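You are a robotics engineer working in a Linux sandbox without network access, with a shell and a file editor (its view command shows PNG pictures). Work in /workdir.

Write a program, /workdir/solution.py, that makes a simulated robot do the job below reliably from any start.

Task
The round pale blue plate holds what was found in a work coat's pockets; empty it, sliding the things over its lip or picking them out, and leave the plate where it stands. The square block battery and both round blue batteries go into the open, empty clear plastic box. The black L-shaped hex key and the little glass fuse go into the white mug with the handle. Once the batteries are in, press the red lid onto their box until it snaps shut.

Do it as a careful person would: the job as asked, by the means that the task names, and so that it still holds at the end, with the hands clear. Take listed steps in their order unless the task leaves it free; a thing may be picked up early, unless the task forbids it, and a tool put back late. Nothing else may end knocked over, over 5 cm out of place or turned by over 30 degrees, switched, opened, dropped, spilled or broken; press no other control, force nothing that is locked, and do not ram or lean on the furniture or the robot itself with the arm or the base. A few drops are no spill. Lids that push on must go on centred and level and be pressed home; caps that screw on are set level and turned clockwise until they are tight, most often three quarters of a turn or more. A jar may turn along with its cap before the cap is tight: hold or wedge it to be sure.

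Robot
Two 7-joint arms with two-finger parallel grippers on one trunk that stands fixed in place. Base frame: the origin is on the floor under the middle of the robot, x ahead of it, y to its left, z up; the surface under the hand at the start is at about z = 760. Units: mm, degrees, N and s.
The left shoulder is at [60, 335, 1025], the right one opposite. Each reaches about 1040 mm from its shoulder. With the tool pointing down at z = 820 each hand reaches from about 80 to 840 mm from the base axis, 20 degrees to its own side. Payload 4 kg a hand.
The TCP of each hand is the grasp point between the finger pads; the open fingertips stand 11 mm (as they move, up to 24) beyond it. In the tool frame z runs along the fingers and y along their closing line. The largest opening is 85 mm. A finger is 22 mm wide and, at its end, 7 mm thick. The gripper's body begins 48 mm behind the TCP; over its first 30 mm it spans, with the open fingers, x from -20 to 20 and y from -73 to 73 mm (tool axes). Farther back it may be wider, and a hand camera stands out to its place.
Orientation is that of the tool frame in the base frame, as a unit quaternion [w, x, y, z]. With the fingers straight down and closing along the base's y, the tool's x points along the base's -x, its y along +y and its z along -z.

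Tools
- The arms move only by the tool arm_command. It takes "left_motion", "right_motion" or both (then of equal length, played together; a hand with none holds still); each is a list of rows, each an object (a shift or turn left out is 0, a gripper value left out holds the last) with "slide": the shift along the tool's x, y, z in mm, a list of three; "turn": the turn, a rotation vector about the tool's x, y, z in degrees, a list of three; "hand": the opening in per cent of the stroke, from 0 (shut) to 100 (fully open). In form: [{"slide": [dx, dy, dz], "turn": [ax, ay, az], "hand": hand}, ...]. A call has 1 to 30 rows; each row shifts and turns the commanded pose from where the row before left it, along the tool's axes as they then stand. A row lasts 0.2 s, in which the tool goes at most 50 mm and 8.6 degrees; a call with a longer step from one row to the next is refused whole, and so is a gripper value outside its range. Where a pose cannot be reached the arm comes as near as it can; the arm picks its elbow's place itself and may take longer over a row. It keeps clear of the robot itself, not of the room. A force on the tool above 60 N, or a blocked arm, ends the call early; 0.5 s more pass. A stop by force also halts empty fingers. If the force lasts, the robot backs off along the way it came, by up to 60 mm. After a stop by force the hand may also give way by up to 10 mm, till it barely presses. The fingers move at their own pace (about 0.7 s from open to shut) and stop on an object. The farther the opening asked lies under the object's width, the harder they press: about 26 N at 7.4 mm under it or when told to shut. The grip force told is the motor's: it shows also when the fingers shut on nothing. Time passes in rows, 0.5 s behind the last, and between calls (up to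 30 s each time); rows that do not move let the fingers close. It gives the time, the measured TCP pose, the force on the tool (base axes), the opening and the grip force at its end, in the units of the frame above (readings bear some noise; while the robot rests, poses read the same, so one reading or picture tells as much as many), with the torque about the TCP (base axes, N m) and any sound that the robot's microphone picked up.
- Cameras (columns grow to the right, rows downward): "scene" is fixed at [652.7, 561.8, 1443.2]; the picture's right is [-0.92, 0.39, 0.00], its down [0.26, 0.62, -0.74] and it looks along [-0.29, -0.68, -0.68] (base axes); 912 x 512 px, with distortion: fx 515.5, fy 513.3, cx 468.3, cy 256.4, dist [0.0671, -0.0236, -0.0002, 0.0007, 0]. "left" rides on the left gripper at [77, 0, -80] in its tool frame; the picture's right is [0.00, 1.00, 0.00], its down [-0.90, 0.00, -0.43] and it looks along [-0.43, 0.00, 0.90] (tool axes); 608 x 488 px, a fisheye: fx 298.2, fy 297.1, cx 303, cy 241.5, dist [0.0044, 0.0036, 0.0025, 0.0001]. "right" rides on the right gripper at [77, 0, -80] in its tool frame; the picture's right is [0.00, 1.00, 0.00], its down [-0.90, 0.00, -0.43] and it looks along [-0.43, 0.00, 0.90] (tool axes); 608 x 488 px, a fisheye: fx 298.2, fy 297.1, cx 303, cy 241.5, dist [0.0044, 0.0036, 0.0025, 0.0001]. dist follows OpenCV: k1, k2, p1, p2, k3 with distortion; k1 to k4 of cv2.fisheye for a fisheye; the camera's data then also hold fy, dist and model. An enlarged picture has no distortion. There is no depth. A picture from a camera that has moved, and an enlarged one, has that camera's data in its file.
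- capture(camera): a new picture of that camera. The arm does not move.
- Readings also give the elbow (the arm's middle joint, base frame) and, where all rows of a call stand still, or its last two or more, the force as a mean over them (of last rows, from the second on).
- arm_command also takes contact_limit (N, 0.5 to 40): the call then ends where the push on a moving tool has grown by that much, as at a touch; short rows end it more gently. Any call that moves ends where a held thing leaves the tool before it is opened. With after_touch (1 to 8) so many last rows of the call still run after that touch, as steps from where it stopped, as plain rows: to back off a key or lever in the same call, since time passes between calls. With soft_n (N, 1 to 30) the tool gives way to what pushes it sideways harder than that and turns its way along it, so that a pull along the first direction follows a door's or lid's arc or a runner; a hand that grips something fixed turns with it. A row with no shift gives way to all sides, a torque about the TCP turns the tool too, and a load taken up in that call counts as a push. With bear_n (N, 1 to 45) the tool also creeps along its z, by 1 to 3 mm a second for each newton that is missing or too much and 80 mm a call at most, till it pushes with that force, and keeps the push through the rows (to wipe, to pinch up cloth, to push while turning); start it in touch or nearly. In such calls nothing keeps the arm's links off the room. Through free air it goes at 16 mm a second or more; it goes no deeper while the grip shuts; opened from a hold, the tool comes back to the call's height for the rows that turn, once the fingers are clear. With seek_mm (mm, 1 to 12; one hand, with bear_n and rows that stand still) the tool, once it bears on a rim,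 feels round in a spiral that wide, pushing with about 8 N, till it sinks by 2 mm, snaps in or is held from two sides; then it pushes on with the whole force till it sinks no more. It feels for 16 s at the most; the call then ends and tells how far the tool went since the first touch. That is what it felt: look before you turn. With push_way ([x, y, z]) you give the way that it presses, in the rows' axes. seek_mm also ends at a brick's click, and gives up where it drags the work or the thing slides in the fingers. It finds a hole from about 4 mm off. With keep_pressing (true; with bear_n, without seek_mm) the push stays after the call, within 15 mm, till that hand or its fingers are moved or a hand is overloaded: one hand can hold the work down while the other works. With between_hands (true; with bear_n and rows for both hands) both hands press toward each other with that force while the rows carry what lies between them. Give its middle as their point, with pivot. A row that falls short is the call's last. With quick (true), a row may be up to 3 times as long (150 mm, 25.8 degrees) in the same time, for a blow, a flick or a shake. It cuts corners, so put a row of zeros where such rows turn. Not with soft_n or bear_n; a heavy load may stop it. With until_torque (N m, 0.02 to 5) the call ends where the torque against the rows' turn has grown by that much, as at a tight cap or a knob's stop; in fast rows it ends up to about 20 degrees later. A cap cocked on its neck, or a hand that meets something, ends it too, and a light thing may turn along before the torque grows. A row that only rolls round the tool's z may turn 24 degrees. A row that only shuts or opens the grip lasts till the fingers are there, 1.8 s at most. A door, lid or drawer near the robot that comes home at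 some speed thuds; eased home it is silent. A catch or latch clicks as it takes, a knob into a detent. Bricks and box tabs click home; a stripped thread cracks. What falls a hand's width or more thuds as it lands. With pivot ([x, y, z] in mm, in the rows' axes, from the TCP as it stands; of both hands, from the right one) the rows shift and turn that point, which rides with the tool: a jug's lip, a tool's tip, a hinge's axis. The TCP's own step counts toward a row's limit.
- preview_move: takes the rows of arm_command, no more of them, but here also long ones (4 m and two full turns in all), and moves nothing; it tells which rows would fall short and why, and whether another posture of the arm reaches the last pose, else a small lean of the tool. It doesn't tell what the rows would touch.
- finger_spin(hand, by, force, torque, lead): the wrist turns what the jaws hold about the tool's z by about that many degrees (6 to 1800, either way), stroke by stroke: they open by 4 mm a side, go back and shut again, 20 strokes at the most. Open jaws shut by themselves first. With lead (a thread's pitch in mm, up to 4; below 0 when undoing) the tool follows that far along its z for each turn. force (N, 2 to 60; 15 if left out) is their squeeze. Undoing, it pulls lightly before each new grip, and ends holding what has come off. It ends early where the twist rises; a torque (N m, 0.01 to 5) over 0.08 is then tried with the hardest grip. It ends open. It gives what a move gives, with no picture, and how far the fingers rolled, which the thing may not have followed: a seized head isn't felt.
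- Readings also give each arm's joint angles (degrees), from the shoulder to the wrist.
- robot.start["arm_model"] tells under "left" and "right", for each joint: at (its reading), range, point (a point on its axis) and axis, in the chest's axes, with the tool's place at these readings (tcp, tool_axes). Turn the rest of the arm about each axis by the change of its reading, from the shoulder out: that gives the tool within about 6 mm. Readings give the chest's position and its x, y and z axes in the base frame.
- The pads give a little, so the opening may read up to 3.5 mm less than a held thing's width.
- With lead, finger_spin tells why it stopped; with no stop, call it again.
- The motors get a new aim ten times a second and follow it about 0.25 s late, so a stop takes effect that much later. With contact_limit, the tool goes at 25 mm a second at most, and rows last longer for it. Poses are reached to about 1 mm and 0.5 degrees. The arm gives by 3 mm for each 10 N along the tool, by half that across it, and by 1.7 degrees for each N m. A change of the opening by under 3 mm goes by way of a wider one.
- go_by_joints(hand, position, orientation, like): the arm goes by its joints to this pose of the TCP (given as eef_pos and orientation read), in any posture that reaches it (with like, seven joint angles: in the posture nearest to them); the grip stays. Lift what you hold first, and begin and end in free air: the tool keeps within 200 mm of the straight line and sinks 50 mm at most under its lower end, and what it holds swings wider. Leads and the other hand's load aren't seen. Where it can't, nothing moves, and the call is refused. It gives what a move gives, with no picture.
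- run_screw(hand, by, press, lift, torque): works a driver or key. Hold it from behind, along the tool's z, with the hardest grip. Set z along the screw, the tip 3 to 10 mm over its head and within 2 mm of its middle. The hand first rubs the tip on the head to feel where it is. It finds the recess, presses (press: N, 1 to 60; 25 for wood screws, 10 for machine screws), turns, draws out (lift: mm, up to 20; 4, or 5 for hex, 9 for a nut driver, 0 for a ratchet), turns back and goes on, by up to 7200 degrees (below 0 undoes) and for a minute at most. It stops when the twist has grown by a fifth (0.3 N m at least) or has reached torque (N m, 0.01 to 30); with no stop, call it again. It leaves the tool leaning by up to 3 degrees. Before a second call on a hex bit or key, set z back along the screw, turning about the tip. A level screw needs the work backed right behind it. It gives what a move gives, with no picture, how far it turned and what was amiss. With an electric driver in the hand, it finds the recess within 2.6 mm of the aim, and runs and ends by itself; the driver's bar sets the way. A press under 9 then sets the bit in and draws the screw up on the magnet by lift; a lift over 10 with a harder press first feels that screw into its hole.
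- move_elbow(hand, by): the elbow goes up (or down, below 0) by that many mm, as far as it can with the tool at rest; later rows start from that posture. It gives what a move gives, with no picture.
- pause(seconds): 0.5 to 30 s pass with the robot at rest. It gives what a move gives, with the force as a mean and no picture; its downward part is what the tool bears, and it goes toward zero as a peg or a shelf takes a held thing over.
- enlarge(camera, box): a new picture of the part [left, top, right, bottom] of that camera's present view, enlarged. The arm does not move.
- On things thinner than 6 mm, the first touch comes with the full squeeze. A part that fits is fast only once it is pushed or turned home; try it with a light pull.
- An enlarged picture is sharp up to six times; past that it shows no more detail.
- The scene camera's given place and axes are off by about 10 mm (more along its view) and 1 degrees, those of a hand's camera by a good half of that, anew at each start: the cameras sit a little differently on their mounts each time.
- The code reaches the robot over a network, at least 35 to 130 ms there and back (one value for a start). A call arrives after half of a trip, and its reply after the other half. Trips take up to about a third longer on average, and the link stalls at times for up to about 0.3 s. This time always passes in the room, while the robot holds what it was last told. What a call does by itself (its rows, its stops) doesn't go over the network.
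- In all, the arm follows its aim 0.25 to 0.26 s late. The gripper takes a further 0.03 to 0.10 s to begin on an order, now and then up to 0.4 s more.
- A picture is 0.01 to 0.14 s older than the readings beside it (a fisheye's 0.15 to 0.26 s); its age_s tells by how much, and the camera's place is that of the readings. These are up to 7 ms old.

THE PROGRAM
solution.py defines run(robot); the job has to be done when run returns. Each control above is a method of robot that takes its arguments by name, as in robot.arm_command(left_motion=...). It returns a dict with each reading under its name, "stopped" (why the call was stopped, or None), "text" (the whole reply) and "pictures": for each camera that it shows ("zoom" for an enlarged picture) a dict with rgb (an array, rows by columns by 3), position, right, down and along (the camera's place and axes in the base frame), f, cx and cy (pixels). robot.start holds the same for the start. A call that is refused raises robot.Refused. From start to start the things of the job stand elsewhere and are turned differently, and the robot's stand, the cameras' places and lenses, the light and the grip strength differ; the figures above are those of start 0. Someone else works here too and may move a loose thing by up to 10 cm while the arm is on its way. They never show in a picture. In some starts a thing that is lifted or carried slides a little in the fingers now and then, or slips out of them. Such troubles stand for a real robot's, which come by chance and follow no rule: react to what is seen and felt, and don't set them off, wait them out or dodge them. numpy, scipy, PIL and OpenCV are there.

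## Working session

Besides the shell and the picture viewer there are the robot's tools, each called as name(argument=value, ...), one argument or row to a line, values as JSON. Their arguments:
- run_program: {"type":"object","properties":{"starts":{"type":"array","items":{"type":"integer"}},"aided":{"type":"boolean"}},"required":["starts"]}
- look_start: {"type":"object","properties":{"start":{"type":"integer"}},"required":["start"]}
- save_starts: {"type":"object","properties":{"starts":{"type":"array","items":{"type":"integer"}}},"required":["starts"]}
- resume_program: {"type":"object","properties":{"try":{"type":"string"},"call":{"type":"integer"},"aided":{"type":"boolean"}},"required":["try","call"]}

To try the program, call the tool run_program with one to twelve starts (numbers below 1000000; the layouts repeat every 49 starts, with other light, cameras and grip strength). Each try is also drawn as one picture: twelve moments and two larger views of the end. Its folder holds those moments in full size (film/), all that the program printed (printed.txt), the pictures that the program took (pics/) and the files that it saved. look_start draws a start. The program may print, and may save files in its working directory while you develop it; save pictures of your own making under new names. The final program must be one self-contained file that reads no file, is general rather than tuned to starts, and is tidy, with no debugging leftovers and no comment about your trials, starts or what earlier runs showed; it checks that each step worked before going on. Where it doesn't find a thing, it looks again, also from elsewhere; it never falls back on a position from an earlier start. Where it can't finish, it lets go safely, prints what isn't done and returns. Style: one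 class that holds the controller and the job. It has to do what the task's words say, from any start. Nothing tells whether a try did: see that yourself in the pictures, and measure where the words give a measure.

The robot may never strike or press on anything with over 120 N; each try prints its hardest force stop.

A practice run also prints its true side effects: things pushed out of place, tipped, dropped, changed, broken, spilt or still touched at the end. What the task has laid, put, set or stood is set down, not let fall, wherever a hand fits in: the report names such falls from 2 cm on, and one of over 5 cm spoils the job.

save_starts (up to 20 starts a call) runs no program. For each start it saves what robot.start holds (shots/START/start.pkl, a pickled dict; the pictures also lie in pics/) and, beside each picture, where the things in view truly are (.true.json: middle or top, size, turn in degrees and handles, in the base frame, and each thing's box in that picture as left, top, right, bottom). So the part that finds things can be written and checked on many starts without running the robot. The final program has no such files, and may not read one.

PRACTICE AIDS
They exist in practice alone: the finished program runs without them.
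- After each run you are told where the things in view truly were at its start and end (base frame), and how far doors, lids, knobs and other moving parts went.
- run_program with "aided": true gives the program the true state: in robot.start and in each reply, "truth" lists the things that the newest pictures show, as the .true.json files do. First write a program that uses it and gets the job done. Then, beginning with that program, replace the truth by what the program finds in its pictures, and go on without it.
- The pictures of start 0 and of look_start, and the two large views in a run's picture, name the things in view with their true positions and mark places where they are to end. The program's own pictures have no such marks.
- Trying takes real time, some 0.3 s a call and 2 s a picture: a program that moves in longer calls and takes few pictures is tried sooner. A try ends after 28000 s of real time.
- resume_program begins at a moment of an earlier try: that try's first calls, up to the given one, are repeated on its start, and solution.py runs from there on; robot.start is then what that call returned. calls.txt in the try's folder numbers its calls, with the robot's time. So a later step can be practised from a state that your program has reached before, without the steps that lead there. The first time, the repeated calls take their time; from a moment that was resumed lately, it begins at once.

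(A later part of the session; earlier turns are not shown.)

View /workdir/runs/042_start3014/film.png

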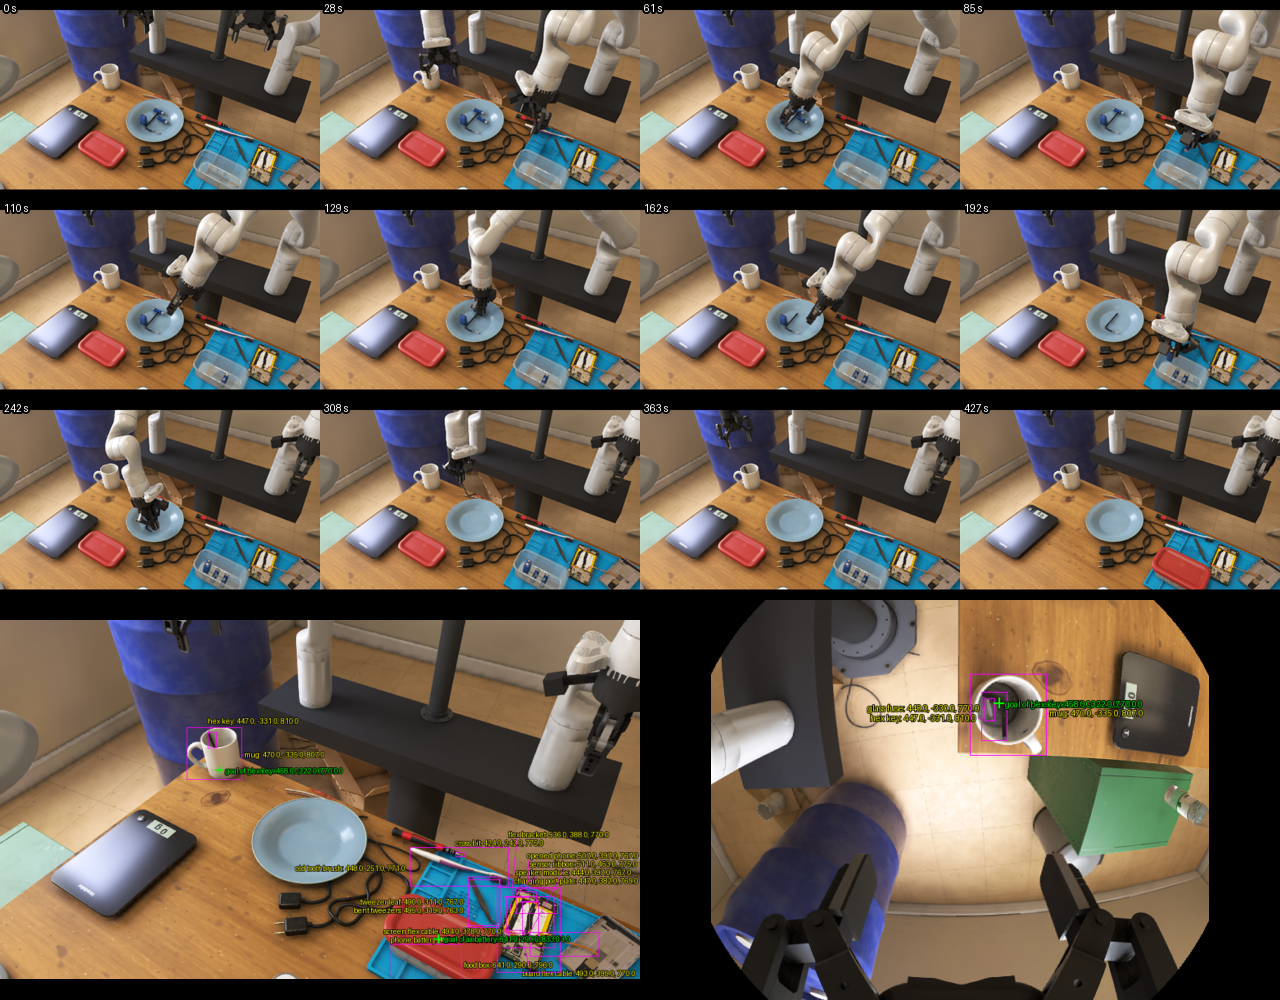

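run_program(
  starts=[4018,4020,4021,4023,4024,4025,4026,4028,4029,4031,4032,4033],
)

```text
start 4018: the program ran to its end; ended at 424 s after 282 calls; force stops 0; side effects: none; picture: runs/043_start4018/film.png
truly, at the start (base frame, mm): block battery middle [429.0, -103.0, 788.0], turned -90.0 degrees; food box middle [490.0, 240.0, 797.0], turned -90.0 degrees; aa battery middle [378.0, -44.0, 771.0], turned -94.0 degrees; aa battery middle [347.0, -82.0, 772.0], turned -88.0 degrees; glass fuse middle [439.0, -33.0, 767.0], turned -90.0 degrees; mug middle [319.0, -305.0, 807.0], turned -30.0 degrees; hex key middle [401.0, -70.0, 767.0], turned 0.0 degrees; plate middle [397.0, -68.0, 774.0], turned -90.0 degrees; brown wire middle [279.0, -131.0, 762.0]; white wire middle [272.0, -138.0, 762.0]; black extension lead middle [451.0, 72.0, 765.0]; red wire tangle middle [259.0, -132.0, 762.0], turned -89.0 degrees; lid middle [610.0, -150.0, 778.0], turned -90.0 degrees; old toothbrush middle [298.0, 201.0, 771.0], turned -79.0 degrees; tweezer leaf middle [340.0, 261.0, 767.0], turned to 3.2 degrees (shut 3.0, open 0.0); cross bit middle [274.0, 192.0, 775.0], turned 10.0 degrees
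truly, at the end (base frame, mm): food box middle [490.0, 240.0, 796.0], turned -90.0 degrees; aa battery middle [496.0, 261.0, 777.0], turned 0.0 degrees; aa battery middle [494.0, 220.0, 777.0], turned 0.0 degrees; glass fuse middle [293.0, -306.0, 770.0], turned -130.0 degrees; mug middle [319.0, -305.0, 807.0], turned -29.0 degrees; hex key middle [297.0, -304.0, 811.0], turned 77.0 degrees; lid middle [490.0, 240.0, 826.0], turned -90.0 degrees; sensor ribbon middle [361.0, 403.0, 775.0]; battery bracket middle [388.0, 371.0, 770.0], turned -90.0 degrees; flex bracket middle [386.0, 338.0, 770.0], turned -90.0 degrees; board flex cable middle [343.0, 349.0, 770.0], turned -90.0 degrees; opened phone middle [357.0, 347.0, 767.0], turned -90.0 degrees; silicone repair mat middle [418.0, 378.0, 763.0], turned -90.0 degrees; phone battery middle [345.0, 347.0, 768.0], turned -90.0 degrees; screen flex cable middle [343.0, 328.0, 770.0], turned -90.0 degrees; used cotton swab middle [459.0, 387.0, 765.0], turned -69.0 degrees
truly, parts that move: tweezer leaf turns from 3 (shut) to 0 (open) degrees: 3.2 at the start, 3.2 to 3.2 on the way, 3.2 at the end; screwdriver swivel cap turns from 0 (shut) to 360 (open) degrees: 0 at the start, 0 to 0 on the way, 0 at the end; kitchen scale tare button slides from 0 (shut) to 2 (open) mm: -0 at the start, -0 to -0 on the way, -0 at the end; syringe plunger slides from 0 (shut) to 42 (open) mm: -0 at the start, -0 to -0 on the way, -0 at the end
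Done.

start 4020: the program ran to its end; ended at 422 s after 275 calls; force stops 0; side effects: none; picture: runs/043_start4020/film.png
truly, at the start (base frame, mm): block battery middle [429.0, -53.0, 788.0], turned -90.0 degrees; food box middle [490.0, 290.0, 797.0], turned -90.0 degrees; aa battery middle [378.0, 6.0, 771.0], turned -94.0 degrees; aa battery middle [347.0, -32.0, 772.0], turned -88.0 degrees; glass fuse middle [439.0, 17.0, 767.0], turned -90.0 degrees; mug middle [441.0, -323.0, 807.0], turned 81.0 degrees; hex key middle [401.0, -20.0, 767.0], turned 0.0 degrees; plate middle [397.0, -18.0, 774.0], turned -90.0 degrees; lid middle [610.0, -100.0, 778.0], turned -90.0 degrees; extension lead coupler middle [532.0, 29.0, 768.0], turned -57.0 degrees; brown wire middle [279.0, -81.0, 762.0]; black extension lead middle [451.0, 122.0, 765.0]; white wire middle [272.0, -88.0, 762.0]; red wire tangle middle [258.0, -82.0, 762.0], turned -89.0 degrees; old toothbrush middle [298.0, 251.0, 771.0], turned -79.0 degrees; precision screwdriver middle [277.0, 184.0, 772.0], turned 10.0 degrees
truly, at the end (base frame, mm): block battery middle [489.0, 247.0, 794.0], turned 0.0 degrees; food box middle [490.0, 290.0, 796.0], turned -90.0 degrees; glass fuse middle [440.0, -346.0, 770.0], turned -70.0 degrees; mug middle [441.0, -323.0, 807.0], turned 81.0 degrees; hex key middle [433.0, -342.0, 813.0], turned 64.0 degrees; lid middle [490.0, 290.0, 827.0], turned -90.0 degrees; flex bracket middle [386.0, 388.0, 770.0], turned -90.0 degrees; screen flex cable middle [344.0, 378.0, 770.0], turned -90.0 degrees; board flex cable middle [343.0, 399.0, 770.0], turned -90.0 degrees; sensor ribbon middle [361.0, 453.0, 775.0]; opened phone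 middle [357.0, 397.0, 767.0], turned -90.0 degrees; phone battery middle [345.0, 397.0, 768.0], turned -90.0 degrees; silicone repair mat middle [418.0, 428.0, 763.0], turned -90.0 degrees; used cotton swab middle [459.0, 437.0, 765.0], turned -69.0 degrees; tweezer leaf middle [340.0, 311.0, 767.0], turned to 3.2 degrees (shut 3.0, open 0.0); charging port plate middle [297.0, 382.0, 769.0], turned -90.0 degrees
truly, parts that move: kitchen scale tare button slides from 0 (shut) to 2 (open) mm: -0 at the start, -0 to -0 on the way, -0 at the end; tweezer leaf turns from 3 (shut) to 0 (open) degrees: 3.2 at the start, 3.2 to 3.2 on the way, 3.2 at the end; screwdriver swivel cap turns from 0 (shut) to 360 (open) degrees: 0 at the start, 0 to 0 on the way, 0 at the end; syringe plunger slides from 0 (shut) to 42 (open) mm: -0 at the start, -0 to -0 on the way, -0 at the end
Done.

start 4021: the program ran to its end; ended at 426 s after 285 calls; force stops 0; side effects: none; picture: runs/043_start4021/film.png
truly, at the start (base frame, mm): block battery middle [379.0, -53.0, 788.0], turned -90.0 degrees; food box middle [440.0, 290.0, 797.0], turned -90.0 degrees; aa battery middle [328.0, 6.0, 771.0], turned -94.0 degrees; aa battery middle [297.0, -32.0, 772.0], turned -88.0 degrees; glass fuse middle [389.0, 17.0, 767.0], turned -90.0 degrees; mug middle [254.0, -290.0, 807.0], turned 112.0 degrees; hex key middle [351.0, -20.0, 767.0], turned 0.0 degrees; lid middle [560.0, -100.0, 778.0], turned -90.0 degrees; plate middle [347.0, -18.0, 774.0], turned -90.0 degrees; extension lead coupler middle [482.0, 29.0, 768.0], turned -57.0 degrees; black extension lead middle [401.0, 122.0, 765.0]; extension lead plug middle [523.0, 61.0, 768.0], turned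 -51.0 degrees; kitchen scale middle [570.0, -290.0, 769.0], turned -90.0 degrees; kitchen scale tare button middle [484.0, -345.0, 779.0], slid to -0.0 (shut 0.0, open 2.0); tweezer leaf middle [290.0, 311.0, 767.0], turned to 3.2 degrees (shut 3.0, open 0.0); old toothbrush middle [248.0, 251.0, 771.0], turned -79.0 degrees
truly, at the end (base frame, mm): food box middle [440.0, 290.0, 796.0], turned -90.0 degrees; glass fuse middle [242.0, -306.0, 770.0], turned 140.0 degrees; mug middle [254.0, -290.0, 807.0], turned 112.0 degrees; hex key middle [253.0, -315.0, 811.0], turned 68.0 degrees; lid middle [440.0, 290.0, 826.0], turned -90.0 degrees; kitchen scale tare button middle [484.0, -345.0, 779.0], slid to -0.0 (shut 0.0, open 2.0); flex bracket middle [336.0, 388.0, 770.0], turned -90.0 degrees; used cotton swab middle [409.0, 437.0, 765.0], turned -69.0 degrees; silicone repair mat middle [368.0, 428.0, 763.0], turned -90.0 degrees; opened phone middle [307.0, 397.0, 767.0], turned -90.0 degrees; sensor ribbon middle [311.0, 453.0, 775.0]; screen flex cable middle [294.0, 378.0, 770.0], turned -90.0 degrees; board flex cable middle [293.0, 399.0, 770.0], turned -90.0 degrees; syringe middle [423.0, 477.0, 771.0], turned -4.0 degrees; phone battery middle [295.0, 397.0, 768.0], turned -90.0 degrees; syringe plunger middle [424.0, 511.0, 774.0], slid to -0.0 (shut 0.0, open 42.0)
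truly, parts that move: kitchen scale tare button slides from 0 (shut) to 2 (open) mm: -0 at the start, -0 to -0 on the way, -0 at the end; tweezer leaf turns from 3 (shut) to 0 (open) degrees: 3.2 at the start, 3.2 to 3.2 on the way, 3.2 at the end; screwdriver swivel cap turns from 0 (shut) to 360 (open) degrees: 0 at the start, 0 to 0 on the way, 0 at the end; syringe plunger slides from 0 (shut) to 42 (open) mm: -0 at the start, -0 to -0 on the way, -0 at the end
Done.

start 4023: the program ran to its end; ended at 506 s after 314 calls; force stops 0; side effects: none; picture: runs/043_start4023/film.png
truly, at the start (base frame, mm): block battery middle [379.0, -53.0, 788.0], turned -90.0 degrees; food box middle [440.0, 290.0, 797.0], turned -90.0 degrees; aa battery middle [328.0, 6.0, 771.0], turned -94.0 degrees; aa battery middle [297.0, -32.0, 772.0], turned -88.0 degrees; glass fuse middle [389.0, 17.0, 767.0], turned -90.0 degrees; mug middle [339.0, -288.0, 807.0], turned 142.0 degrees; hex key middle [351.0, -20.0, 767.0], turned 0.0 degrees; black extension lead middle [401.0, 122.0, 765.0]; extension lead plug middle [523.0, 61.0, 768.0], turned -51.0 degrees; tweezer leaf middle [290.0, 311.0, 767.0], turned to 3.2 degrees (shut 3.0, open 0.0); old toothbrush middle [248.0, 251.0, 771.0], turned -79.0 degrees; bent tweezers middle [295.0, 319.0, 763.0], turned 41.0 degrees; thin black cable middle [273.0, 100.0, 763.0]; cross bit middle [224.0, 242.0, 775.0], turned 10.0 degrees; precision screwdriver middle [227.0, 184.0, 772.0], turned 10.0 degrees; extension lead coupler middle [482.0, 29.0, 768.0], turned -57.0 degrees
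truly, at the end (base frame, mm): food box middle [440.0, 290.0, 796.0], turned -90.0 degrees; aa battery middle [442.0, 310.0, 777.0], turned 0.0 degrees; aa battery middle [444.0, 274.0, 777.0], turned 0.0 degrees; glass fuse middle [354.0, -304.0, 770.0], turned -86.0 degrees; mug middle [339.0, -288.0, 807.0], turned 142.0 degrees; hex key middle [346.0, -303.0, 809.0], turned 73.0 degrees; lid middle [440.0, 290.0, 826.0], turned -90.0 degrees; kitchen scale tare button middle [484.0, -345.0, 779.0], slid to -0.0 (shut 0.0, open 2.0); flex bracket middle [336.0, 388.0, 770.0], turned -90.0 degrees; battery bracket middle [339.0, 421.0, 770.0], turned -90.0 degrees; used cotton swab middle [409.0, 437.0, 765.0], turned -69.0 degrees; silicone repair mat middle [368.0, 428.0, 763.0], turned -90.0 degrees; opened phone middle [307.0, 397.0, 767.0], turned -90.0 degrees; sensor ribbon middle [311.0, 453.0, 775.0]; screen flex cable middle [294.0, 378.0, 770.0], turned -90.0 degrees; board flex cable middle [293.0, 399.0, 770.0], turned -90.0 degrees
truly, parts that move: tweezer leaf turns from 3 (shut) to 0 (open) degrees: 3.2 at the start, 3.2 to 3.2 on the way, 3.2 at the end; kitchen scale tare button slides from 0 (shut) to 2 (open) mm: -0 at the start, -0 to -0 on the way, -0 at the end; screwdriver swivel cap turns from 0 (shut) to 360 (open) degrees: 0 at the start, 0 to 0 on the way, 0 at the end; syringe plunger slides from 0 (shut) to 42 (open) mm: -0 at the start, -0 to -0 on the way, -0 at the end
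Done.

start 4024: the program ran to its end; ended at 462 s after 301 calls; force stops 0; side effects: none; picture: runs/043_start4024/film.png
truly, at the start (base frame, mm): block battery middle [379.0, -53.0, 788.0], turned -90.0 degrees; food box middle [440.0, 290.0, 797.0], turned -90.0 degrees; aa battery middle [328.0, 6.0, 771.0], turned -94.0 degrees; aa battery middle [297.0, -32.0, 772.0], turned -88.0 degrees; glass fuse middle [389.0, 17.0, 767.0], turned -90.0 degrees; mug middle [361.0, -274.0, 807.0], turned 33.0 degrees; hex key middle [351.0, -20.0, 767.0], turned 0.0 degrees; lid middle [560.0, -100.0, 778.0], turned -90.0 degrees; plate middle [347.0, -18.0, 774.0], turned -90.0 degrees; extension lead coupler middle [482.0, 29.0, 768.0], turned -57.0 degrees; extension lead plug middle [523.0, 61.0, 768.0], turned -51.0 degrees; kitchen scale middle [570.0, -290.0, 769.0], turned -90.0 degrees; brown wire middle [229.0, -81.0, 762.0]; kitchen scale tare button middle [484.0, -345.0, 779.0], slid to -0.0 (shut 0.0, open 2.0); black extension lead middle [401.0, 122.0, 765.0]; white wire middle [222.0, -88.0, 762.0]
truly, at the end (base frame, mm): glass fuse middle [360.0, -295.0, 770.0], turned -155.0 degrees; mug middle [361.0, -274.0, 807.0], turned 33.0 degrees; hex key middle [335.0, -291.0, 810.0], turned 64.0 degrees; lid middle [440.0, 290.0, 826.0], turned -90.0 degrees; kitchen scale tare button middle [484.0, -345.0, 779.0], slid to -0.0 (shut 0.0, open 2.0); flex bracket middle [336.0, 388.0, 770.0], turned -90.0 degrees; battery bracket middle [339.0, 421.0, 770.0], turned -90.0 degrees; used cotton swab middle [409.0, 437.0, 765.0], turned -69.0 degrees; silicone repair mat middle [368.0, 428.0, 763.0], turned -90.0 degrees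; opened phone middle [307.0, 397.0, 767.0], turned -90.0 degrees; sensor ribbon middle [311.0, 453.0, 775.0]; screen flex cable middle [294.0, 378.0, 770.0], turned -90.0 degrees; board flex cable middle [293.0, 399.0, 770.0], turned -90.0 degrees; phone battery middle [295.0, 397.0, 768.0], turned -90.0 degrees; used cotton swab middle [370.0, 498.0, 765.0], turned 147.0 degrees; tweezer leaf middle [290.0, 311.0, 767.0], turned to 3.2 degrees (shut 3.0, open 0.0)
truly, parts that move: kitchen scale tare button slides from 0 (shut) to 2 (open) mm: -0 at the start, -0 to -0 on the way, -0 at the end; tweezer leaf turns from 3 (shut) to 0 (open) degrees: 3.2 at the start, 3.2 to 3.2 on the way, 3.2 at the end; screwdriver swivel cap turns from 0 (shut) to 360 (open) degrees: 0 at the start, 0 to 0 on the way, 0 at the end
Done.

start 4025: the program ran to its end; ended at 428 s after 279 calls; force stops 0; side effects: none; picture: runs/043_start4025/film.png
truly, at the start (base frame, mm): block battery middle [379.0, -53.0, 788.0], turned -90.0 degrees; food box middle [440.0, 290.0, 797.0], turned -90.0 degrees; aa battery middle [328.0, 6.0, 771.0], turned -94.0 degrees; aa battery middle [297.0, -32.0, 772.0], turned -88.0 degrees; glass fuse middle [389.0, 17.0, 767.0], turned -90.0 degrees; mug middle [355.0, -308.0, 807.0], turned -60.0 degrees; hex key middle [351.0, -20.0, 767.0], turned 0.0 degrees; black extension lead middle [401.0, 122.0, 765.0]; tweezer leaf middle [290.0, 311.0, 767.0], turned to 3.2 degrees (shut 3.0, open 0.0); old toothbrush middle [248.0, 251.0, 771.0], turned -79.0 degrees; bent tweezers middle [295.0, 319.0, 763.0], turned 41.0 degrees; cross bit middle [224.0, 242.0, 775.0], turned 10.0 degrees; precision screwdriver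 middle [227.0, 184.0, 772.0], turned 10.0 degrees; extension lead plug middle [523.0, 61.0, 768.0], turned -51.0 degrees; thin black cable middle [273.0, 100.0, 763.0]; flex bracket middle [336.0, 388.0, 770.0], turned -90.0 degrees
truly, at the end (base frame, mm): block battery middle [439.0, 244.0, 794.0], turned 0.0 degrees; food box middle [440.0, 287.0, 796.0], turned -89.0 degrees; glass fuse middle [344.0, -307.0, 770.0], turned -96.0 degrees; mug middle [355.0, -308.0, 807.0], turned -60.0 degrees; hex key middle [337.0, -301.0, 810.0], turned 68.0 degrees; lid middle [440.0, 287.0, 826.0], turned -89.0 degrees; kitchen scale tare button middle [484.0, -345.0, 779.0], slid to -0.0 (shut 0.0, open 2.0); flex bracket middle [336.0, 388.0, 770.0], turned -90.0 degrees; used cotton swab middle [409.0, 437.0, 765.0], turned -69.0 degrees; silicone repair mat middle [368.0, 428.0, 763.0], turned -90.0 degrees; opened phone middle [307.0, 397.0, 767.0], turned -90.0 degrees; sensor ribbon middle [311.0, 453.0, 775.0]; screen flex cable middle [294.0, 378.0, 770.0], turned -90.0 degrees; board flex cable middle [293.0, 399.0, 770.0], turned -90.0 degrees; syringe middle [423.0, 477.0, 771.0], turned -4.0 degrees; phone battery middle [295.0, 397.0, 768.0], turned -90.0 degrees
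truly, parts that move: tweezer leaf turns from 3 (shut) to 0 (open) degrees: 3.2 at the start, 3.2 to 3.2 on the way, 3.2 at the end; kitchen scale tare button slides from 0 (shut) to 2 (open) mm: -0 at the start, -0 to -0 on the way, -0 at the end; screwdriver swivel cap turns from 0 (shut) to 360 (open) degrees: 0 at the start, 0 to 0 on the way, 0 at the end; syringe plunger slides from 0 (shut) to 42 (open) mm: -0 at the start, -0 to -0 on the way, -0 at the end
Done.

start 4026: the program ran to its end; ended at 412 s after 275 calls; force stops 0; side effects: none; picture: runs/043_start4026/film.png
truly, at the start (base frame, mm): block battery middle [378.0, -103.0, 788.0], turned -90.0 degrees; food box middle [440.0, 240.0, 797.0], turned -90.0 degrees; aa battery middle [328.0, -44.0, 771.0], turned -94.0 degrees; aa battery middle [297.0, -82.0, 772.0], turned -88.0 degrees; glass fuse middle [389.0, -33.0, 767.0], turned -90.0 degrees; mug middle [367.0, -268.0, 807.0], turned 130.0 degrees; hex key middle [351.0, -70.0, 767.0], turned 0.0 degrees; black extension lead middle [401.0, 72.0, 765.0]; lid middle [560.0, -150.0, 778.0], turned -90.0 degrees; plate middle [347.0, -68.0, 774.0], turned -90.0 degrees; extension lead plug middle [523.0, 11.0, 768.0], turned -51.0 degrees; alcohol dispenser middle [640.0, 90.0, 801.0], turned -90.0 degrees; tweezer leaf middle [290.0, 261.0, 767.0], turned to 3.2 degrees (shut 3.0, open 0.0); extension lead coupler middle [482.0, -21.0, 768.0], turned -57.0 degrees; bent tweezers middle [295.0, 269.0, 763.0], turned 41.0 degrees; old toothbrush middle [248.0, 201.0, 771.0], turned -79.0 degrees
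truly, at the end (base frame, mm): food box middle [440.0, 240.0, 796.0], turned -90.0 degrees; aa battery middle [443.0, 259.0, 777.0], turned 0.0 degrees; aa battery middle [443.0, 229.0, 777.0], turned 0.0 degrees; glass fuse middle [378.0, -298.0, 770.0], turned -83.0 degrees; mug middle [368.0, -268.0, 807.0], turned 130.0 degrees; hex key middle [371.0, -288.0, 811.0], turned 70.0 degrees; lid middle [440.0, 240.0, 826.0], turned -90.0 degrees; kitchen scale tare button middle [484.0, -395.0, 779.0], slid to -0.0 (shut 0.0, open 2.0); used cotton swab middle [409.0, 387.0, 765.0], turned -69.0 degrees; syringe middle [423.0, 427.0, 771.0], turned -4.0 degrees; battery bracket middle [339.0, 371.0, 770.0], turned -90.0 degrees; syringe plunger middle [424.0, 461.0, 774.0], slid to -0.0 (shut 0.0, open 42.0); silicone repair mat middle [368.0, 378.0, 763.0], turned -90.0 degrees; sensor ribbon middle [311.0, 403.0, 775.0]; flex bracket middle [336.0, 338.0, 770.0], turned -90.0 degrees; used cotton swab middle [370.0, 448.0, 765.0], turned 147.0 degrees
truly, parts that move: tweezer leaf turns from 3 (shut) to 0 (open) degrees: 3.2 at the start, 3.2 to 3.2 on the way, 3.2 at the end; kitchen scale tare button slides from 0 (shut) to 2 (open) mm: -0 at the start, -0 to -0 on the way, -0 at the end; screwdriver swivel cap turns from 0 (shut) to 360 (open) degrees: 0 at the start, 0 to 0 on the way, 0 at the end; syringe plunger slides from 0 (shut) to 42 (open) mm: -0 at the start, -0 to -0 on the way, -0 at the end
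Done.

start 4028: the program ran to its end; ended at 408 s after 270 calls; force stops 0; side effects: none; picture: runs/043_start4028/film.png
truly, at the start (base frame, mm): block battery middle [379.0, -53.0, 788.0], turned -90.0 degrees; food box middle [422.0, 295.0, 796.0], turned -179.0 degrees; aa battery middle [328.0, 8.0, 771.0], turned -94.0 degrees; aa battery middle [297.0, -32.0, 772.0], turned -88.0 degrees; glass fuse middle [389.0, 17.0, 767.0], turned -90.0 degrees; mug middle [303.0, -271.0, 807.0], turned -102.0 degrees; hex key middle [351.0, -20.0, 767.0], turned 0.0 degrees; plate middle [347.0, -18.0, 774.0], turned -90.0 degrees; extension lead coupler middle [482.0, 29.0, 768.0], turned -57.0 degrees; brown wire middle [229.0, -81.0, 762.0]; black extension lead middle [401.0, 122.0, 765.0]; white wire middle [222.0, -88.0, 762.0]; lid middle [560.0, -100.0, 778.0], turned -90.0 degrees; red wire tangle middle [208.0, -82.0, 762.0], turned -89.0 degrees; tweezer leaf middle [290.0, 311.0, 767.0], turned to 3.2 degrees (shut 3.0, open 0.0); old toothbrush middle [248.0, 251.0, 771.0], turned -79.0 degrees
truly, at the end (base frame, mm): food box middle [423.0, 296.0, 796.0], turned -179.0 degrees; glass fuse middle [303.0, -257.0, 770.0], turned -90.0 degrees; mug middle [303.0, -271.0, 807.0], turned -102.0 degrees; hex key middle [300.0, -255.0, 813.0], turned 68.0 degrees; lid middle [422.0, 296.0, 825.0], turned 1.0 degrees; kitchen scale tare button middle [484.0, -345.0, 779.0], slid to -0.0 (shut 0.0, open 2.0); flex bracket middle [336.0, 388.0, 770.0], turned -90.0 degrees; battery bracket middle [339.0, 421.0, 770.0], turned -90.0 degrees; used cotton swab middle [409.0, 437.0, 765.0], turned -69.0 degrees; silicone repair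 mat middle [368.0, 428.0, 763.0], turned -90.0 degrees; opened phone middle [307.0, 397.0, 767.0], turned -90.0 degrees; sensor ribbon middle [311.0, 453.0, 775.0]; screen flex cable middle [294.0, 378.0, 770.0], turned -90.0 degrees; board flex cable middle [293.0, 399.0, 770.0], turned -90.0 degrees; syringe middle [423.0, 477.0, 771.0], turned -4.0 degrees; phone battery middle [295.0, 397.0, 768.0], turned -90.0 degrees
truly, parts that move: tweezer leaf turns from 3 (shut) to 0 (open) degrees: 3.2 at the start, 3.2 to 3.2 on the way, 3.2 at the end; kitchen scale tare button slides from 0 (shut) to 2 (open) mm: -0 at the start, -0 to -0 on the way, -0 at the end; screwdriver swivel cap turns from 0 (shut) to 360 (open) degrees: 0 at the start, 0 to 0 on the way, 0 at the end
Done.

start 4029: the program ran to its end; ended at 523 s after 319 calls; force stops 0; side effects: none; picture: runs/043_start4029/film.png
truly, at the start (base frame, mm): block battery middle [379.0, -3.0, 788.0], turned -90.0 degrees; food box middle [440.0, 340.0, 797.0], turned -90.0 degrees; aa battery middle [328.0, 56.0, 771.0], turned -94.0 degrees; aa battery middle [297.0, 18.0, 772.0], turned -88.0 degrees; glass fuse middle [389.0, 67.0, 767.0], turned -90.0 degrees; mug middle [329.0, -307.0, 807.0], turned 86.0 degrees; hex key middle [351.0, 30.0, 767.0], turned 0.0 degrees; flex bracket middle [336.0, 438.0, 770.0], turned -90.0 degrees; tweezer leaf middle [290.0, 361.0, 767.0], turned to 3.2 degrees (shut 3.0, open 0.0); screen flex cable middle [293.0, 428.0, 770.0], turned -90.0 degrees; bent tweezers middle [295.0, 369.0, 763.0], turned 41.0 degrees; opened phone middle [307.0, 447.0, 767.0], turned -90.0 degrees; used cotton swab middle [409.0, 487.0, 765.0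], turned -69.0 degrees; silicone repair mat middle [368.0, 478.0, 763.0], turned -90.0 degrees; board flex cable middle [293.0, 449.0, 770.0], turned -90.0 degrees; plate middle [347.0, 32.0, 774.0], turned -90.0 degrees
truly, at the end (base frame, mm): glass fuse middle [338.0, -330.0, 770.0], turned -70.0 degrees; mug middle [329.0, -307.0, 807.0], turned 86.0 degrees; hex key middle [333.0, -331.0, 809.0], turned 77.0 degrees; lid middle [440.0, 340.0, 826.0], turned -90.0 degrees; flex bracket middle [336.0, 438.0, 770.0], turned -90.0 degrees; kitchen scale tare button middle [484.0, -295.0, 779.0], slid to -0.0 (shut 0.0, open 2.0); screen flex cable middle [293.0, 428.0, 770.0], turned -90.0 degrees; opened phone middle [307.0, 447.0, 767.0], turned -90.0 degrees; tweezer leaf middle [290.0, 361.0, 767.0], turned to 3.2 degrees (shut 3.0, open 0.0); used cotton swab middle [409.0, 487.0, 765.0], turned -69.0 degrees; silicone repair mat middle [368.0, 478.0, 763.0], turned -90.0 degrees; bent tweezers middle [295.0, 369.0, 763.0], turned 41.0 degrees; board flex cable middle [293.0, 449.0, 770.0], turned -90.0 degrees; phone battery middle [295.0, 447.0, 768.0], turned -90.0 degrees; sensor ribbon middle [311.0, 503.0, 775.0]; syringe middle [423.0, 527.0, 771.0], turned -4.0 degrees
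truly, parts that move: tweezer leaf turns from 3 (shut) to 0 (open) degrees: 3.2 at the start, 3.2 to 3.2 on the way, 3.2 at the end; kitchen scale tare button slides from 0 (shut) to 2 (open) mm: -0 at the start, -0 to -0 on the way, -0 at the end; screwdriver swivel cap turns from 0 (shut) to 360 (open) degrees: 0 at the start, 0 to 0 on the way, 0 at the end; syringe plunger slides from 0 (shut) to 42 (open) mm: -0 at the start, -0 to -0 on the way, -0 at the end
Done.

start 4031: the program ran to its end; ended at 421 s after 271 calls; force stops 0; side effects: none; picture: runs/043_start4031/film.png
truly, at the start (base frame, mm): block battery middle [379.0, -53.0, 788.0], turned -90.0 degrees; food box middle [440.0, 290.0, 797.0], turned -90.0 degrees; aa battery middle [328.0, 6.0, 771.0], turned -94.0 degrees; aa battery middle [297.0, -32.0, 772.0], turned -88.0 degrees; glass fuse middle [389.0, 17.0, 767.0], turned -90.0 degrees; mug middle [372.0, -260.0, 807.0], turned 128.0 degrees; hex key middle [351.0, -20.0, 767.0], turned 0.0 degrees; spudger middle [564.0, 362.0, 762.0], turned -81.0 degrees; alcohol dispenser middle [640.0, 140.0, 801.0], turned -90.0 degrees; clean cotton swab middle [623.0, 273.0, 762.0], turned -4.0 degrees; clean cotton swab middle [627.0, 256.0, 762.0], turned -7.0 degrees; black extension lead middle [401.0, 122.0, 765.0]; clean cotton swab middle [630.0, 241.0, 762.0], turned -10.0 degrees; flex bracket middle [336.0, 388.0, 770.0], turned -90.0 degrees; extension lead plug middle [523.0, 61.0, 768.0], turned -51.0 degrees; used cotton swab middle [409.0, 437.0, 765.0], turned -69.0 degrees
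truly, at the end (base frame, mm): food box middle [440.0, 290.0, 796.0], turned -90.0 degrees; aa battery middle [442.0, 310.0, 777.0], turned 0.0 degrees; aa battery middle [444.0, 274.0, 777.0], turned 0.0 degrees; glass fuse middle [385.0, -291.0, 770.0], turned -92.0 degrees; mug middle [372.0, -260.0, 807.0], turned 128.0 degrees; hex key middle [373.0, -283.0, 811.0], turned 73.0 degrees; lid middle [440.0, 290.0, 826.0], turned -90.0 degrees; kitchen scale tare button middle [484.0, -345.0, 779.0], slid to -0.0 (shut 0.0, open 2.0); flex bracket middle [336.0, 388.0, 770.0], turned -90.0 degrees; battery bracket middle [339.0, 421.0, 770.0], turned -90.0 degrees; used cotton swab middle [409.0, 437.0, 765.0], turned -69.0 degrees; silicone repair mat middle [368.0, 428.0, 763.0], turned -90.0 degrees; opened phone middle [307.0, 397.0, 767.0], turned -90.0 degrees; sensor ribbon middle [311.0, 453.0, 775.0]; screen flex cable middle [294.0, 378.0, 770.0], turned -90.0 degrees; board flex cable middle [293.0, 399.0, 770.0], turned -90.0 degrees
truly, parts that move: kitchen scale tare button slides from 0 (shut) to 2 (open) mm: -0 at the start, -0 to -0 on the way, -0 at the end; tweezer leaf turns from 3 (shut) to 0 (open) degrees: 3.2 at the start, 3.2 to 3.2 on the way, 3.2 at the end; screwdriver swivel cap turns from 0 (shut) to 360 (open) degrees: 0 at the start, 0 to 0 on the way, 0 at the end
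Done.

start 4032: the program ran to its end; ended at 427 s after 282 calls; force stops 0; side effects: none; picture: runs/043_start4032/film.png
truly, at the start (base frame, mm): block battery middle [379.0, -103.0, 788.0], turned -90.0 degrees; food box middle [440.0, 240.0, 797.0], turned -90.0 degrees; aa battery middle [328.0, -44.0, 771.0], turned -94.0 degrees; aa battery middle [297.0, -82.0, 772.0], turned -88.0 degrees; glass fuse middle [389.0, -33.0, 767.0], turned -90.0 degrees; mug middle [264.0, -320.0, 807.0], turned 8.0 degrees; hex key middle [351.0, -70.0, 767.0], turned 0.0 degrees; lid middle [560.0, -150.0, 778.0], turned -90.0 degrees; plate middle [347.0, -68.0, 774.0], turned -90.0 degrees; extension lead coupler middle [482.0, -21.0, 768.0], turned -57.0 degrees; extension lead plug middle [523.0, 11.0, 768.0], turned -51.0 degrees; brown wire middle [229.0, -131.0, 762.0]; white wire middle [222.0, -138.0, 762.0]; kitchen scale middle [570.0, -340.0, 769.0], turned -90.0 degrees; kitchen scale tare button middle [484.0, -395.0, 779.0], slid to -0.0 (shut 0.0, open 2.0); red wire tangle middle [209.0, -132.0, 762.0], turned -89.0 degrees
truly, at the end (base frame, mm): food box middle [440.0, 240.0, 796.0], turned -90.0 degrees; glass fuse middle [233.0, -330.0, 770.0], turned -173.0 degrees; mug middle [263.0, -320.0, 807.0], turned 10.0 degrees; hex key middle [230.0, -327.0, 811.0], turned 50.0 degrees; lid middle [440.0, 240.0, 826.0], turned -90.0 degrees; kitchen scale tare button middle [484.0, -395.0, 779.0], slid to -0.0 (shut 0.0, open 2.0); used cotton swab middle [409.0, 387.0, 765.0], turned -69.0 degrees; syringe middle [423.0, 427.0, 771.0], turned -4.0 degrees; syringe plunger middle [424.0, 461.0, 774.0], slid to -0.0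 (shut 0.0, open 42.0); silicone repair mat middle [368.0, 378.0, 763.0], turned -90.0 degrees; sensor ribbon middle [311.0, 403.0, 775.0]; flex bracket middle [336.0, 338.0, 770.0], turned -90.0 degrees; used cotton swab middle [370.0, 449.0, 765.0], turned 147.0 degrees; opened phone middle [307.0, 347.0, 767.0], turned -90.0 degrees; antenna cover middle [420.0, 467.0, 767.0], turned 118.0 degrees; board flex cable middle [293.0, 349.0, 770.0], turned -90.0 degrees
truly, parts that move: kitchen scale tare button slides from 0 (shut) to 2 (open) mm: -0 at the start, -0 to -0 on the way, -0 at the end; tweezer leaf turns from 3 (shut) to 0 (open) degrees: 3.2 at the start, 3.2 to 3.2 on the way, 3.2 at the end; screwdriver swivel cap turns from 0 (shut) to 360 (open) degrees: 0 at the start, 0 to 0 on the way, 0 at the end; syringe plunger slides from 0 (shut) to 42 (open) mm: -0 at the start, -0 to -0 on the way, -0 at the end
Done.

start 4033: the program ran to its end; ended at 513 s after 322 calls; force stops 0; side effects: none; picture: runs/043_start4033/film.png
truly, at the start (base frame, mm): block battery middle [379.0, -53.0, 788.0], turned -90.0 degrees; food box middle [440.0, 290.0, 797.0], turned -90.0 degrees; aa battery middle [328.0, 6.0, 771.0], turned -94.0 degrees; aa battery middle [297.0, -32.0, 772.0], turned -88.0 degrees; glass fuse middle [389.0, 17.0, 767.0], turned -90.0 degrees; mug middle [243.0, -266.0, 807.0], turned -105.0 degrees; hex key middle [351.0, -20.0, 767.0], turned 0.0 degrees; lid middle [560.0, -100.0, 778.0], turned -90.0 degrees; plate middle [347.0, -18.0, 774.0], turned -90.0 degrees; flex bracket middle [336.0, 388.0, 770.0], turned -90.0 degrees; spudger middle [564.0, 362.0, 762.0], turned -81.0 degrees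; extension lead coupler middle [482.0, 29.0, 768.0], turned -57.0 degrees; used cotton swab middle [409.0, 437.0, 765.0], turned -69.0 degrees; battery bracket middle [338.0, 421.0, 770.0], turned -90.0 degrees; silicone repair mat middle [368.0, 428.0, 763.0], turned -90.0 degrees; tweezer leaf middle [290.0, 311.0, 767.0], turned to 3.2 degrees (shut 3.0, open 0.0)
truly, at the end (base frame, mm): food box middle [440.0, 291.0, 796.0], turned -90.0 degrees; aa battery middle [442.0, 312.0, 777.0], turned 0.0 degrees; aa battery middle [443.0, 266.0, 777.0], turned 0.0 degrees; mug middle [243.0, -266.0, 807.0], turned -105.0 degrees; hex key middle [239.0, -257.0, 812.0], turned 70.0 degrees; lid middle [440.0, 291.0, 826.0], turned -90.0 degrees; kitchen scale tare button middle [484.0, -345.0, 779.0], slid to -0.0 (shut 0.0, open 2.0); flex bracket middle [336.0, 388.0, 770.0], turned -90.0 degrees; battery bracket middle [338.0, 421.0, 770.0], turned -90.0 degrees; used cotton swab middle [409.0, 437.0, 765.0], turned -69.0 degrees; silicone repair mat middle [368.0, 428.0, 763.0], turned -90.0 degrees; opened phone middle [307.0, 397.0, 767.0], turned -90.0 degrees; sensor ribbon middle [311.0, 453.0, 775.0]; screen flex cable middle [293.0, 378.0, 770.0], turned -90.0 degrees; board flex cable middle [293.0, 399.0, 770.0], turned -90.0 degrees; syringe middle [423.0, 477.0, 771.0], turned -4.0 degrees
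truly, parts that move: tweezer leaf turns from 3 (shut) to 0 (open) degrees: 3.2 at the start, 3.2 to 3.2 on the way, 3.2 at the end; kitchen scale tare button slides from 0 (shut) to 2 (open) mm: -0 at the start, -0 to -0 on the way, -0 at the end; screwdriver swivel cap turns from 0 (shut) to 360 (open) degrees: 0 at the start, 0 to 0 on the way, 0 at the end
Done.
```

```bash
cd /workdir; grep '^!' runs/043_*/log.txt | cut -c1-220; echo; grep -n 'heard' runs/043_*/log.txt | grep -v snap | cut -c1-220
```

```text
runs/043_start4023/log.txt:! lost key [ 348.8 -152.2  833.7] 0.0 ['take', 'take']
runs/043_start4023/log.txt:! regrip_key False
runs/043_start4023/log.txt:! put_key_in_mug False
runs/043_start4023/log.txt:! arrived key False {'box': 1424, 'mug': np.int64(148)}
runs/043_start4024/log.txt:! lost key [319.2 -34.9 811.1] 0.0 ['take', 'take']
runs/043_start4024/log.txt:! pick False
runs/043_start4029/log.txt:! lost key [318.3  14.3 914.9] 0.0 ['carry', 'regrip_key']
runs/043_start4029/log.txt:! regrip_key False
runs/043_start4029/log.txt:! put_key_in_mug False
runs/043_start4029/log.txt:! arrived key False {'box': 1496, 'mug': np.int64(229)}
runs/043_start4029/log.txt:! lost key [293.7  15.4 810.3] 0.0 ['take', 'take']
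runs/043_start4029/log.txt:! pick False
runs/043_start4033/log.txt:! lost key [ 383.9 -150.5  830.6] 0.1 ['take', 'take']
runs/043_start4033/log.txt:! regrip_key False
runs/043_start4033/log.txt:! put_key_in_mug False
runs/043_start4033/log.txt:! arrived key False {'box': 1392, 'mug': np.int64(258)}
```

```bash
cd /workdir; for s in 4023 4033; do echo == $s; grep -n -B22 -A6 '^! lost key' runs/043_start$s/log.txt | cut -c1-170; done
```

```text
== 4023
160-  311.3 r lower<pick                 [320.7 -36.8 790.7] [-180   20    0] w 14.5 g 0.0 Fz 0.5 the force on the tool changed by as much as w
161-  312.4 r grip<take                  [320.9 -36.9 791. ] [-180   20    0] w 6.0 g 27.1 Fz 0.3 
162-  313.8 r take<take                  [321.2 -36.4 810.9] [-180   20    0] w 6.0 g 28.3 Fz 0.1 
163-# pick True
164-# deep [   0.  -134.4   53.8] (np.int64(-90), 25) [-90.1  -2.3  -0.1] cost -2.2
165-  315.4 r carry<regrip_key           [320.7 -37.2 914.8] [-179   20    0] w 6.0 g 27.5 Fz 0.6 
166-  323.0 r swing<carry                [ 348.3 -134.5  915.1] [-90  -2   0] w 6.0 g 27.8 Fz -0.8 
167-  324.2 r carry<regrip_key           [ 348.2 -134.   848.8] [-90  -2   0] w 6.0 g 27.7 Fz -0.1 
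168-  325.1 r settle<regrip_key          [ 349.  -135.3  838.7] [-90  -2   0] w 6.0 g 27.5 Fz 0.3 
169-  330.4 r lower<regrip_key           [ 349.2 -135.1  818.3] [-90  -2   0] w 6.0 g 27.8 Fz 0.3 the force on the tool changed by as much as w
170-  331.4 r grip<let_go                [ 349.3 -136.2  818. ] [-90  -2   0] w 14.9 g 0.0 Fz -0.4 
171-  332.7 r regrip_key<f               [ 348.7 -136.2  843.7] [-90  -2   0] w 14.9 g 0.1 Fz 0.2 
172-  333.9 r regrip_key<f               [ 348.2 -135.3  914.6] [-90  -2   0] w 14.9 g 0.1 Fz -0.6 
173-  335.0 r grip<regrip_key            [ 348.5 -135.3  914.4] [-90  -2   0] w 30.1 g 0.1 Fz -0.4 
174-  338.9 r swing<regrip_key           [ 348.3 -174.2  914.9] [-90  25   0] w 30.1 g 0.1 Fz -0.7 
175-  339.9 r regrip_key<f               [ 347.2 -173.3  859.2] [-90  25   0] w 30.1 g 0.0 Fz 0.5 
176-  342.6 r settle<regrip_key          [ 348.7 -154.4  813.5] [-90  25   0] w 30.1 g 0.1 Fz 0.0 
177-  343.5 r settle<regrip_key          [ 348.4 -153.1  813.6] [-90  25   0] w 30.1 g 0.1 Fz 0.4 
178-# propped [None, None]
179-  344.7 r grip<take                  [ 348.5 -153.1  813.5] [-90  25   0] w 6.1 g 28.3 Fz 0.1 
180-  346.1 r take<take                  [ 348.9 -152.   834. ] [-90  25   0] w 0.0 g 2.1 Fz 0.2 
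181-  347.2 r grip<holds                 [ 348.8 -152.2  833.7] [-90  25   0] w 0.0 g 23.9 Fz 0.3 the held thing left the tool; the commanded p
182:! lost key [ 348.8 -152.2  833.7] 0.0 ['take', 'take']
183-  348.5 r grip<let_go                [ 348.8 -152.2  833.7] [-90  25   0] w 29.9 g 0.0 Fz 0.5 
184-  349.9 r give_up<take               [ 348.5 -152.1  893.8] [-90  25   0] w 29.9 g 0.0 Fz -0.5 
185-! regrip_key False
186-! put_key_in_mug False
187-  350.8 r look_down<arrived          [ 348.3 -152.6  915.4] [-90  25   0] w 29.9 g 0.1 Fz 0.0 
188-  352.3 r grip<look_down             [ 348.4 -152.4  915.2] [-90  25   0] w 84.7 g 0.1 Fz -0.2 
== 4033
163-  316.8 r lower<pick                 [321.9 -35.6 790.8] [-179   20    0] w 14.8 g 0.1 Fz 0.2 the force on the tool changed by as much as w
164-  318.0 r grip<take                  [321.9 -35.5 790.9] [-179   20    0] w 5.7 g 38.8 Fz 0.4 
165-  319.5 r take<take                  [321.8 -36.4 810.8] [-179   20    0] w 5.7 g 39.8 Fz -0.1 
166-# pick True
167-# deep [  35.6 -132.9   50.9] (np.int64(-75), 35) [-75.2  -1.8  -0.2] cost -3.1
168-  321.1 r carry<regrip_key           [320.7 -35.4 915.9] [-179   20    0] w 5.7 g 39.5 Fz 0.8 
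169-  329.5 r swing<carry                [ 378.1 -128.9  914.8] [-75  -2   0] w 5.2 g 39.2 Fz -0.2 
170-  330.7 r carry<regrip_key           [ 378.7 -130.3  849.8] [-75  -2   0] w 5.2 g 39.1 Fz -0.2 
171-  331.5 r settle<regrip_key          [ 377.1 -130.3  838. ] [-75  -2   0] w 5.2 g 39.2 Fz -0.3 
172-  336.3 r lower<regrip_key           [ 377.  -129.5  819.6] [-75  -2   0] w 5.2 g 39.4 Fz 0.8 the force on the tool changed by as much as w
173-  337.3 r grip<let_go                [ 376.7 -130.7  819.5] [-75  -2   0] w 15.1 g 0.1 Fz 0.1 
174-  338.5 r regrip_key<f               [ 376.5 -130.   844.7] [-75  -2   0] w 15.1 g 0.0 Fz 0.7 
175-  339.9 r regrip_key<f               [ 376.3 -130.1  913.4] [-75  -2   0] w 15.1 g 0.2 Fz 0.1 
176-  340.9 r grip<regrip_key            [ 376.4 -130.1  913.3] [-75  -2   0] w 29.7 g 0.0 Fz -0.5 
177-  344.9 r swing<regrip_key           [ 391.8 -178.5  915.1] [-75  35   0] w 29.7 g 0.0 Fz 0.2 
178-  346.1 r regrip_key<f               [ 391.2 -177.3  851. ] [-75  35   0] w 29.7 g 0.0 Fz 0.1 
179-  348.8 r settle<regrip_key          [ 382.5 -151.6  811.2] [-75  35   0] w 29.7 g 0.0 Fz 0.4 
180-  349.6 r settle<regrip_key          [ 383.5 -150.7  811.6] [-75  35   0] w 29.7 g 0.1 Fz 0.8 
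181-# propped [None, None]
182-  350.8 r grip<take                  [ 383.4 -150.7  811.4] [-75  35   0] w 5.9 g 39.6 Fz 0.1 
183-  352.2 r take<take                  [ 384.  -150.6  830.9] [-75  35   0] w 4.1 g 1.7 Fz 0.0 
184-  353.3 r grip<holds                 [ 383.9 -150.5  830.6] [-75  35   0] w 0.1 g 34.2 Fz -0.7 the held thing left the tool; the commanded p
185:! lost key [ 383.9 -150.5  830.6] 0.1 ['take', 'take']
186-  354.5 r grip<let_go                [ 383.9 -150.5  830.6] [-75  35   0] w 30.3 g 0.1 Fz 0.8 
187-  355.9 r give_up<take               [ 384.5 -151.1  890.7] [-75  35   0] w 30.3 g 0.0 Fz -0.2 
188-! regrip_key False
189-! put_key_in_mug False
190-  356.7 r look_down<arrived          [ 383.8 -151.4  914.9] [-75  35   0] w 30.3 g 0.1 Fz 0.5 
191-  358.1 r grip<look_down             [ 383.8 -151.5  915. ] [-75  35   0] w 85.2 g 0.1 Fz 0.0 
```

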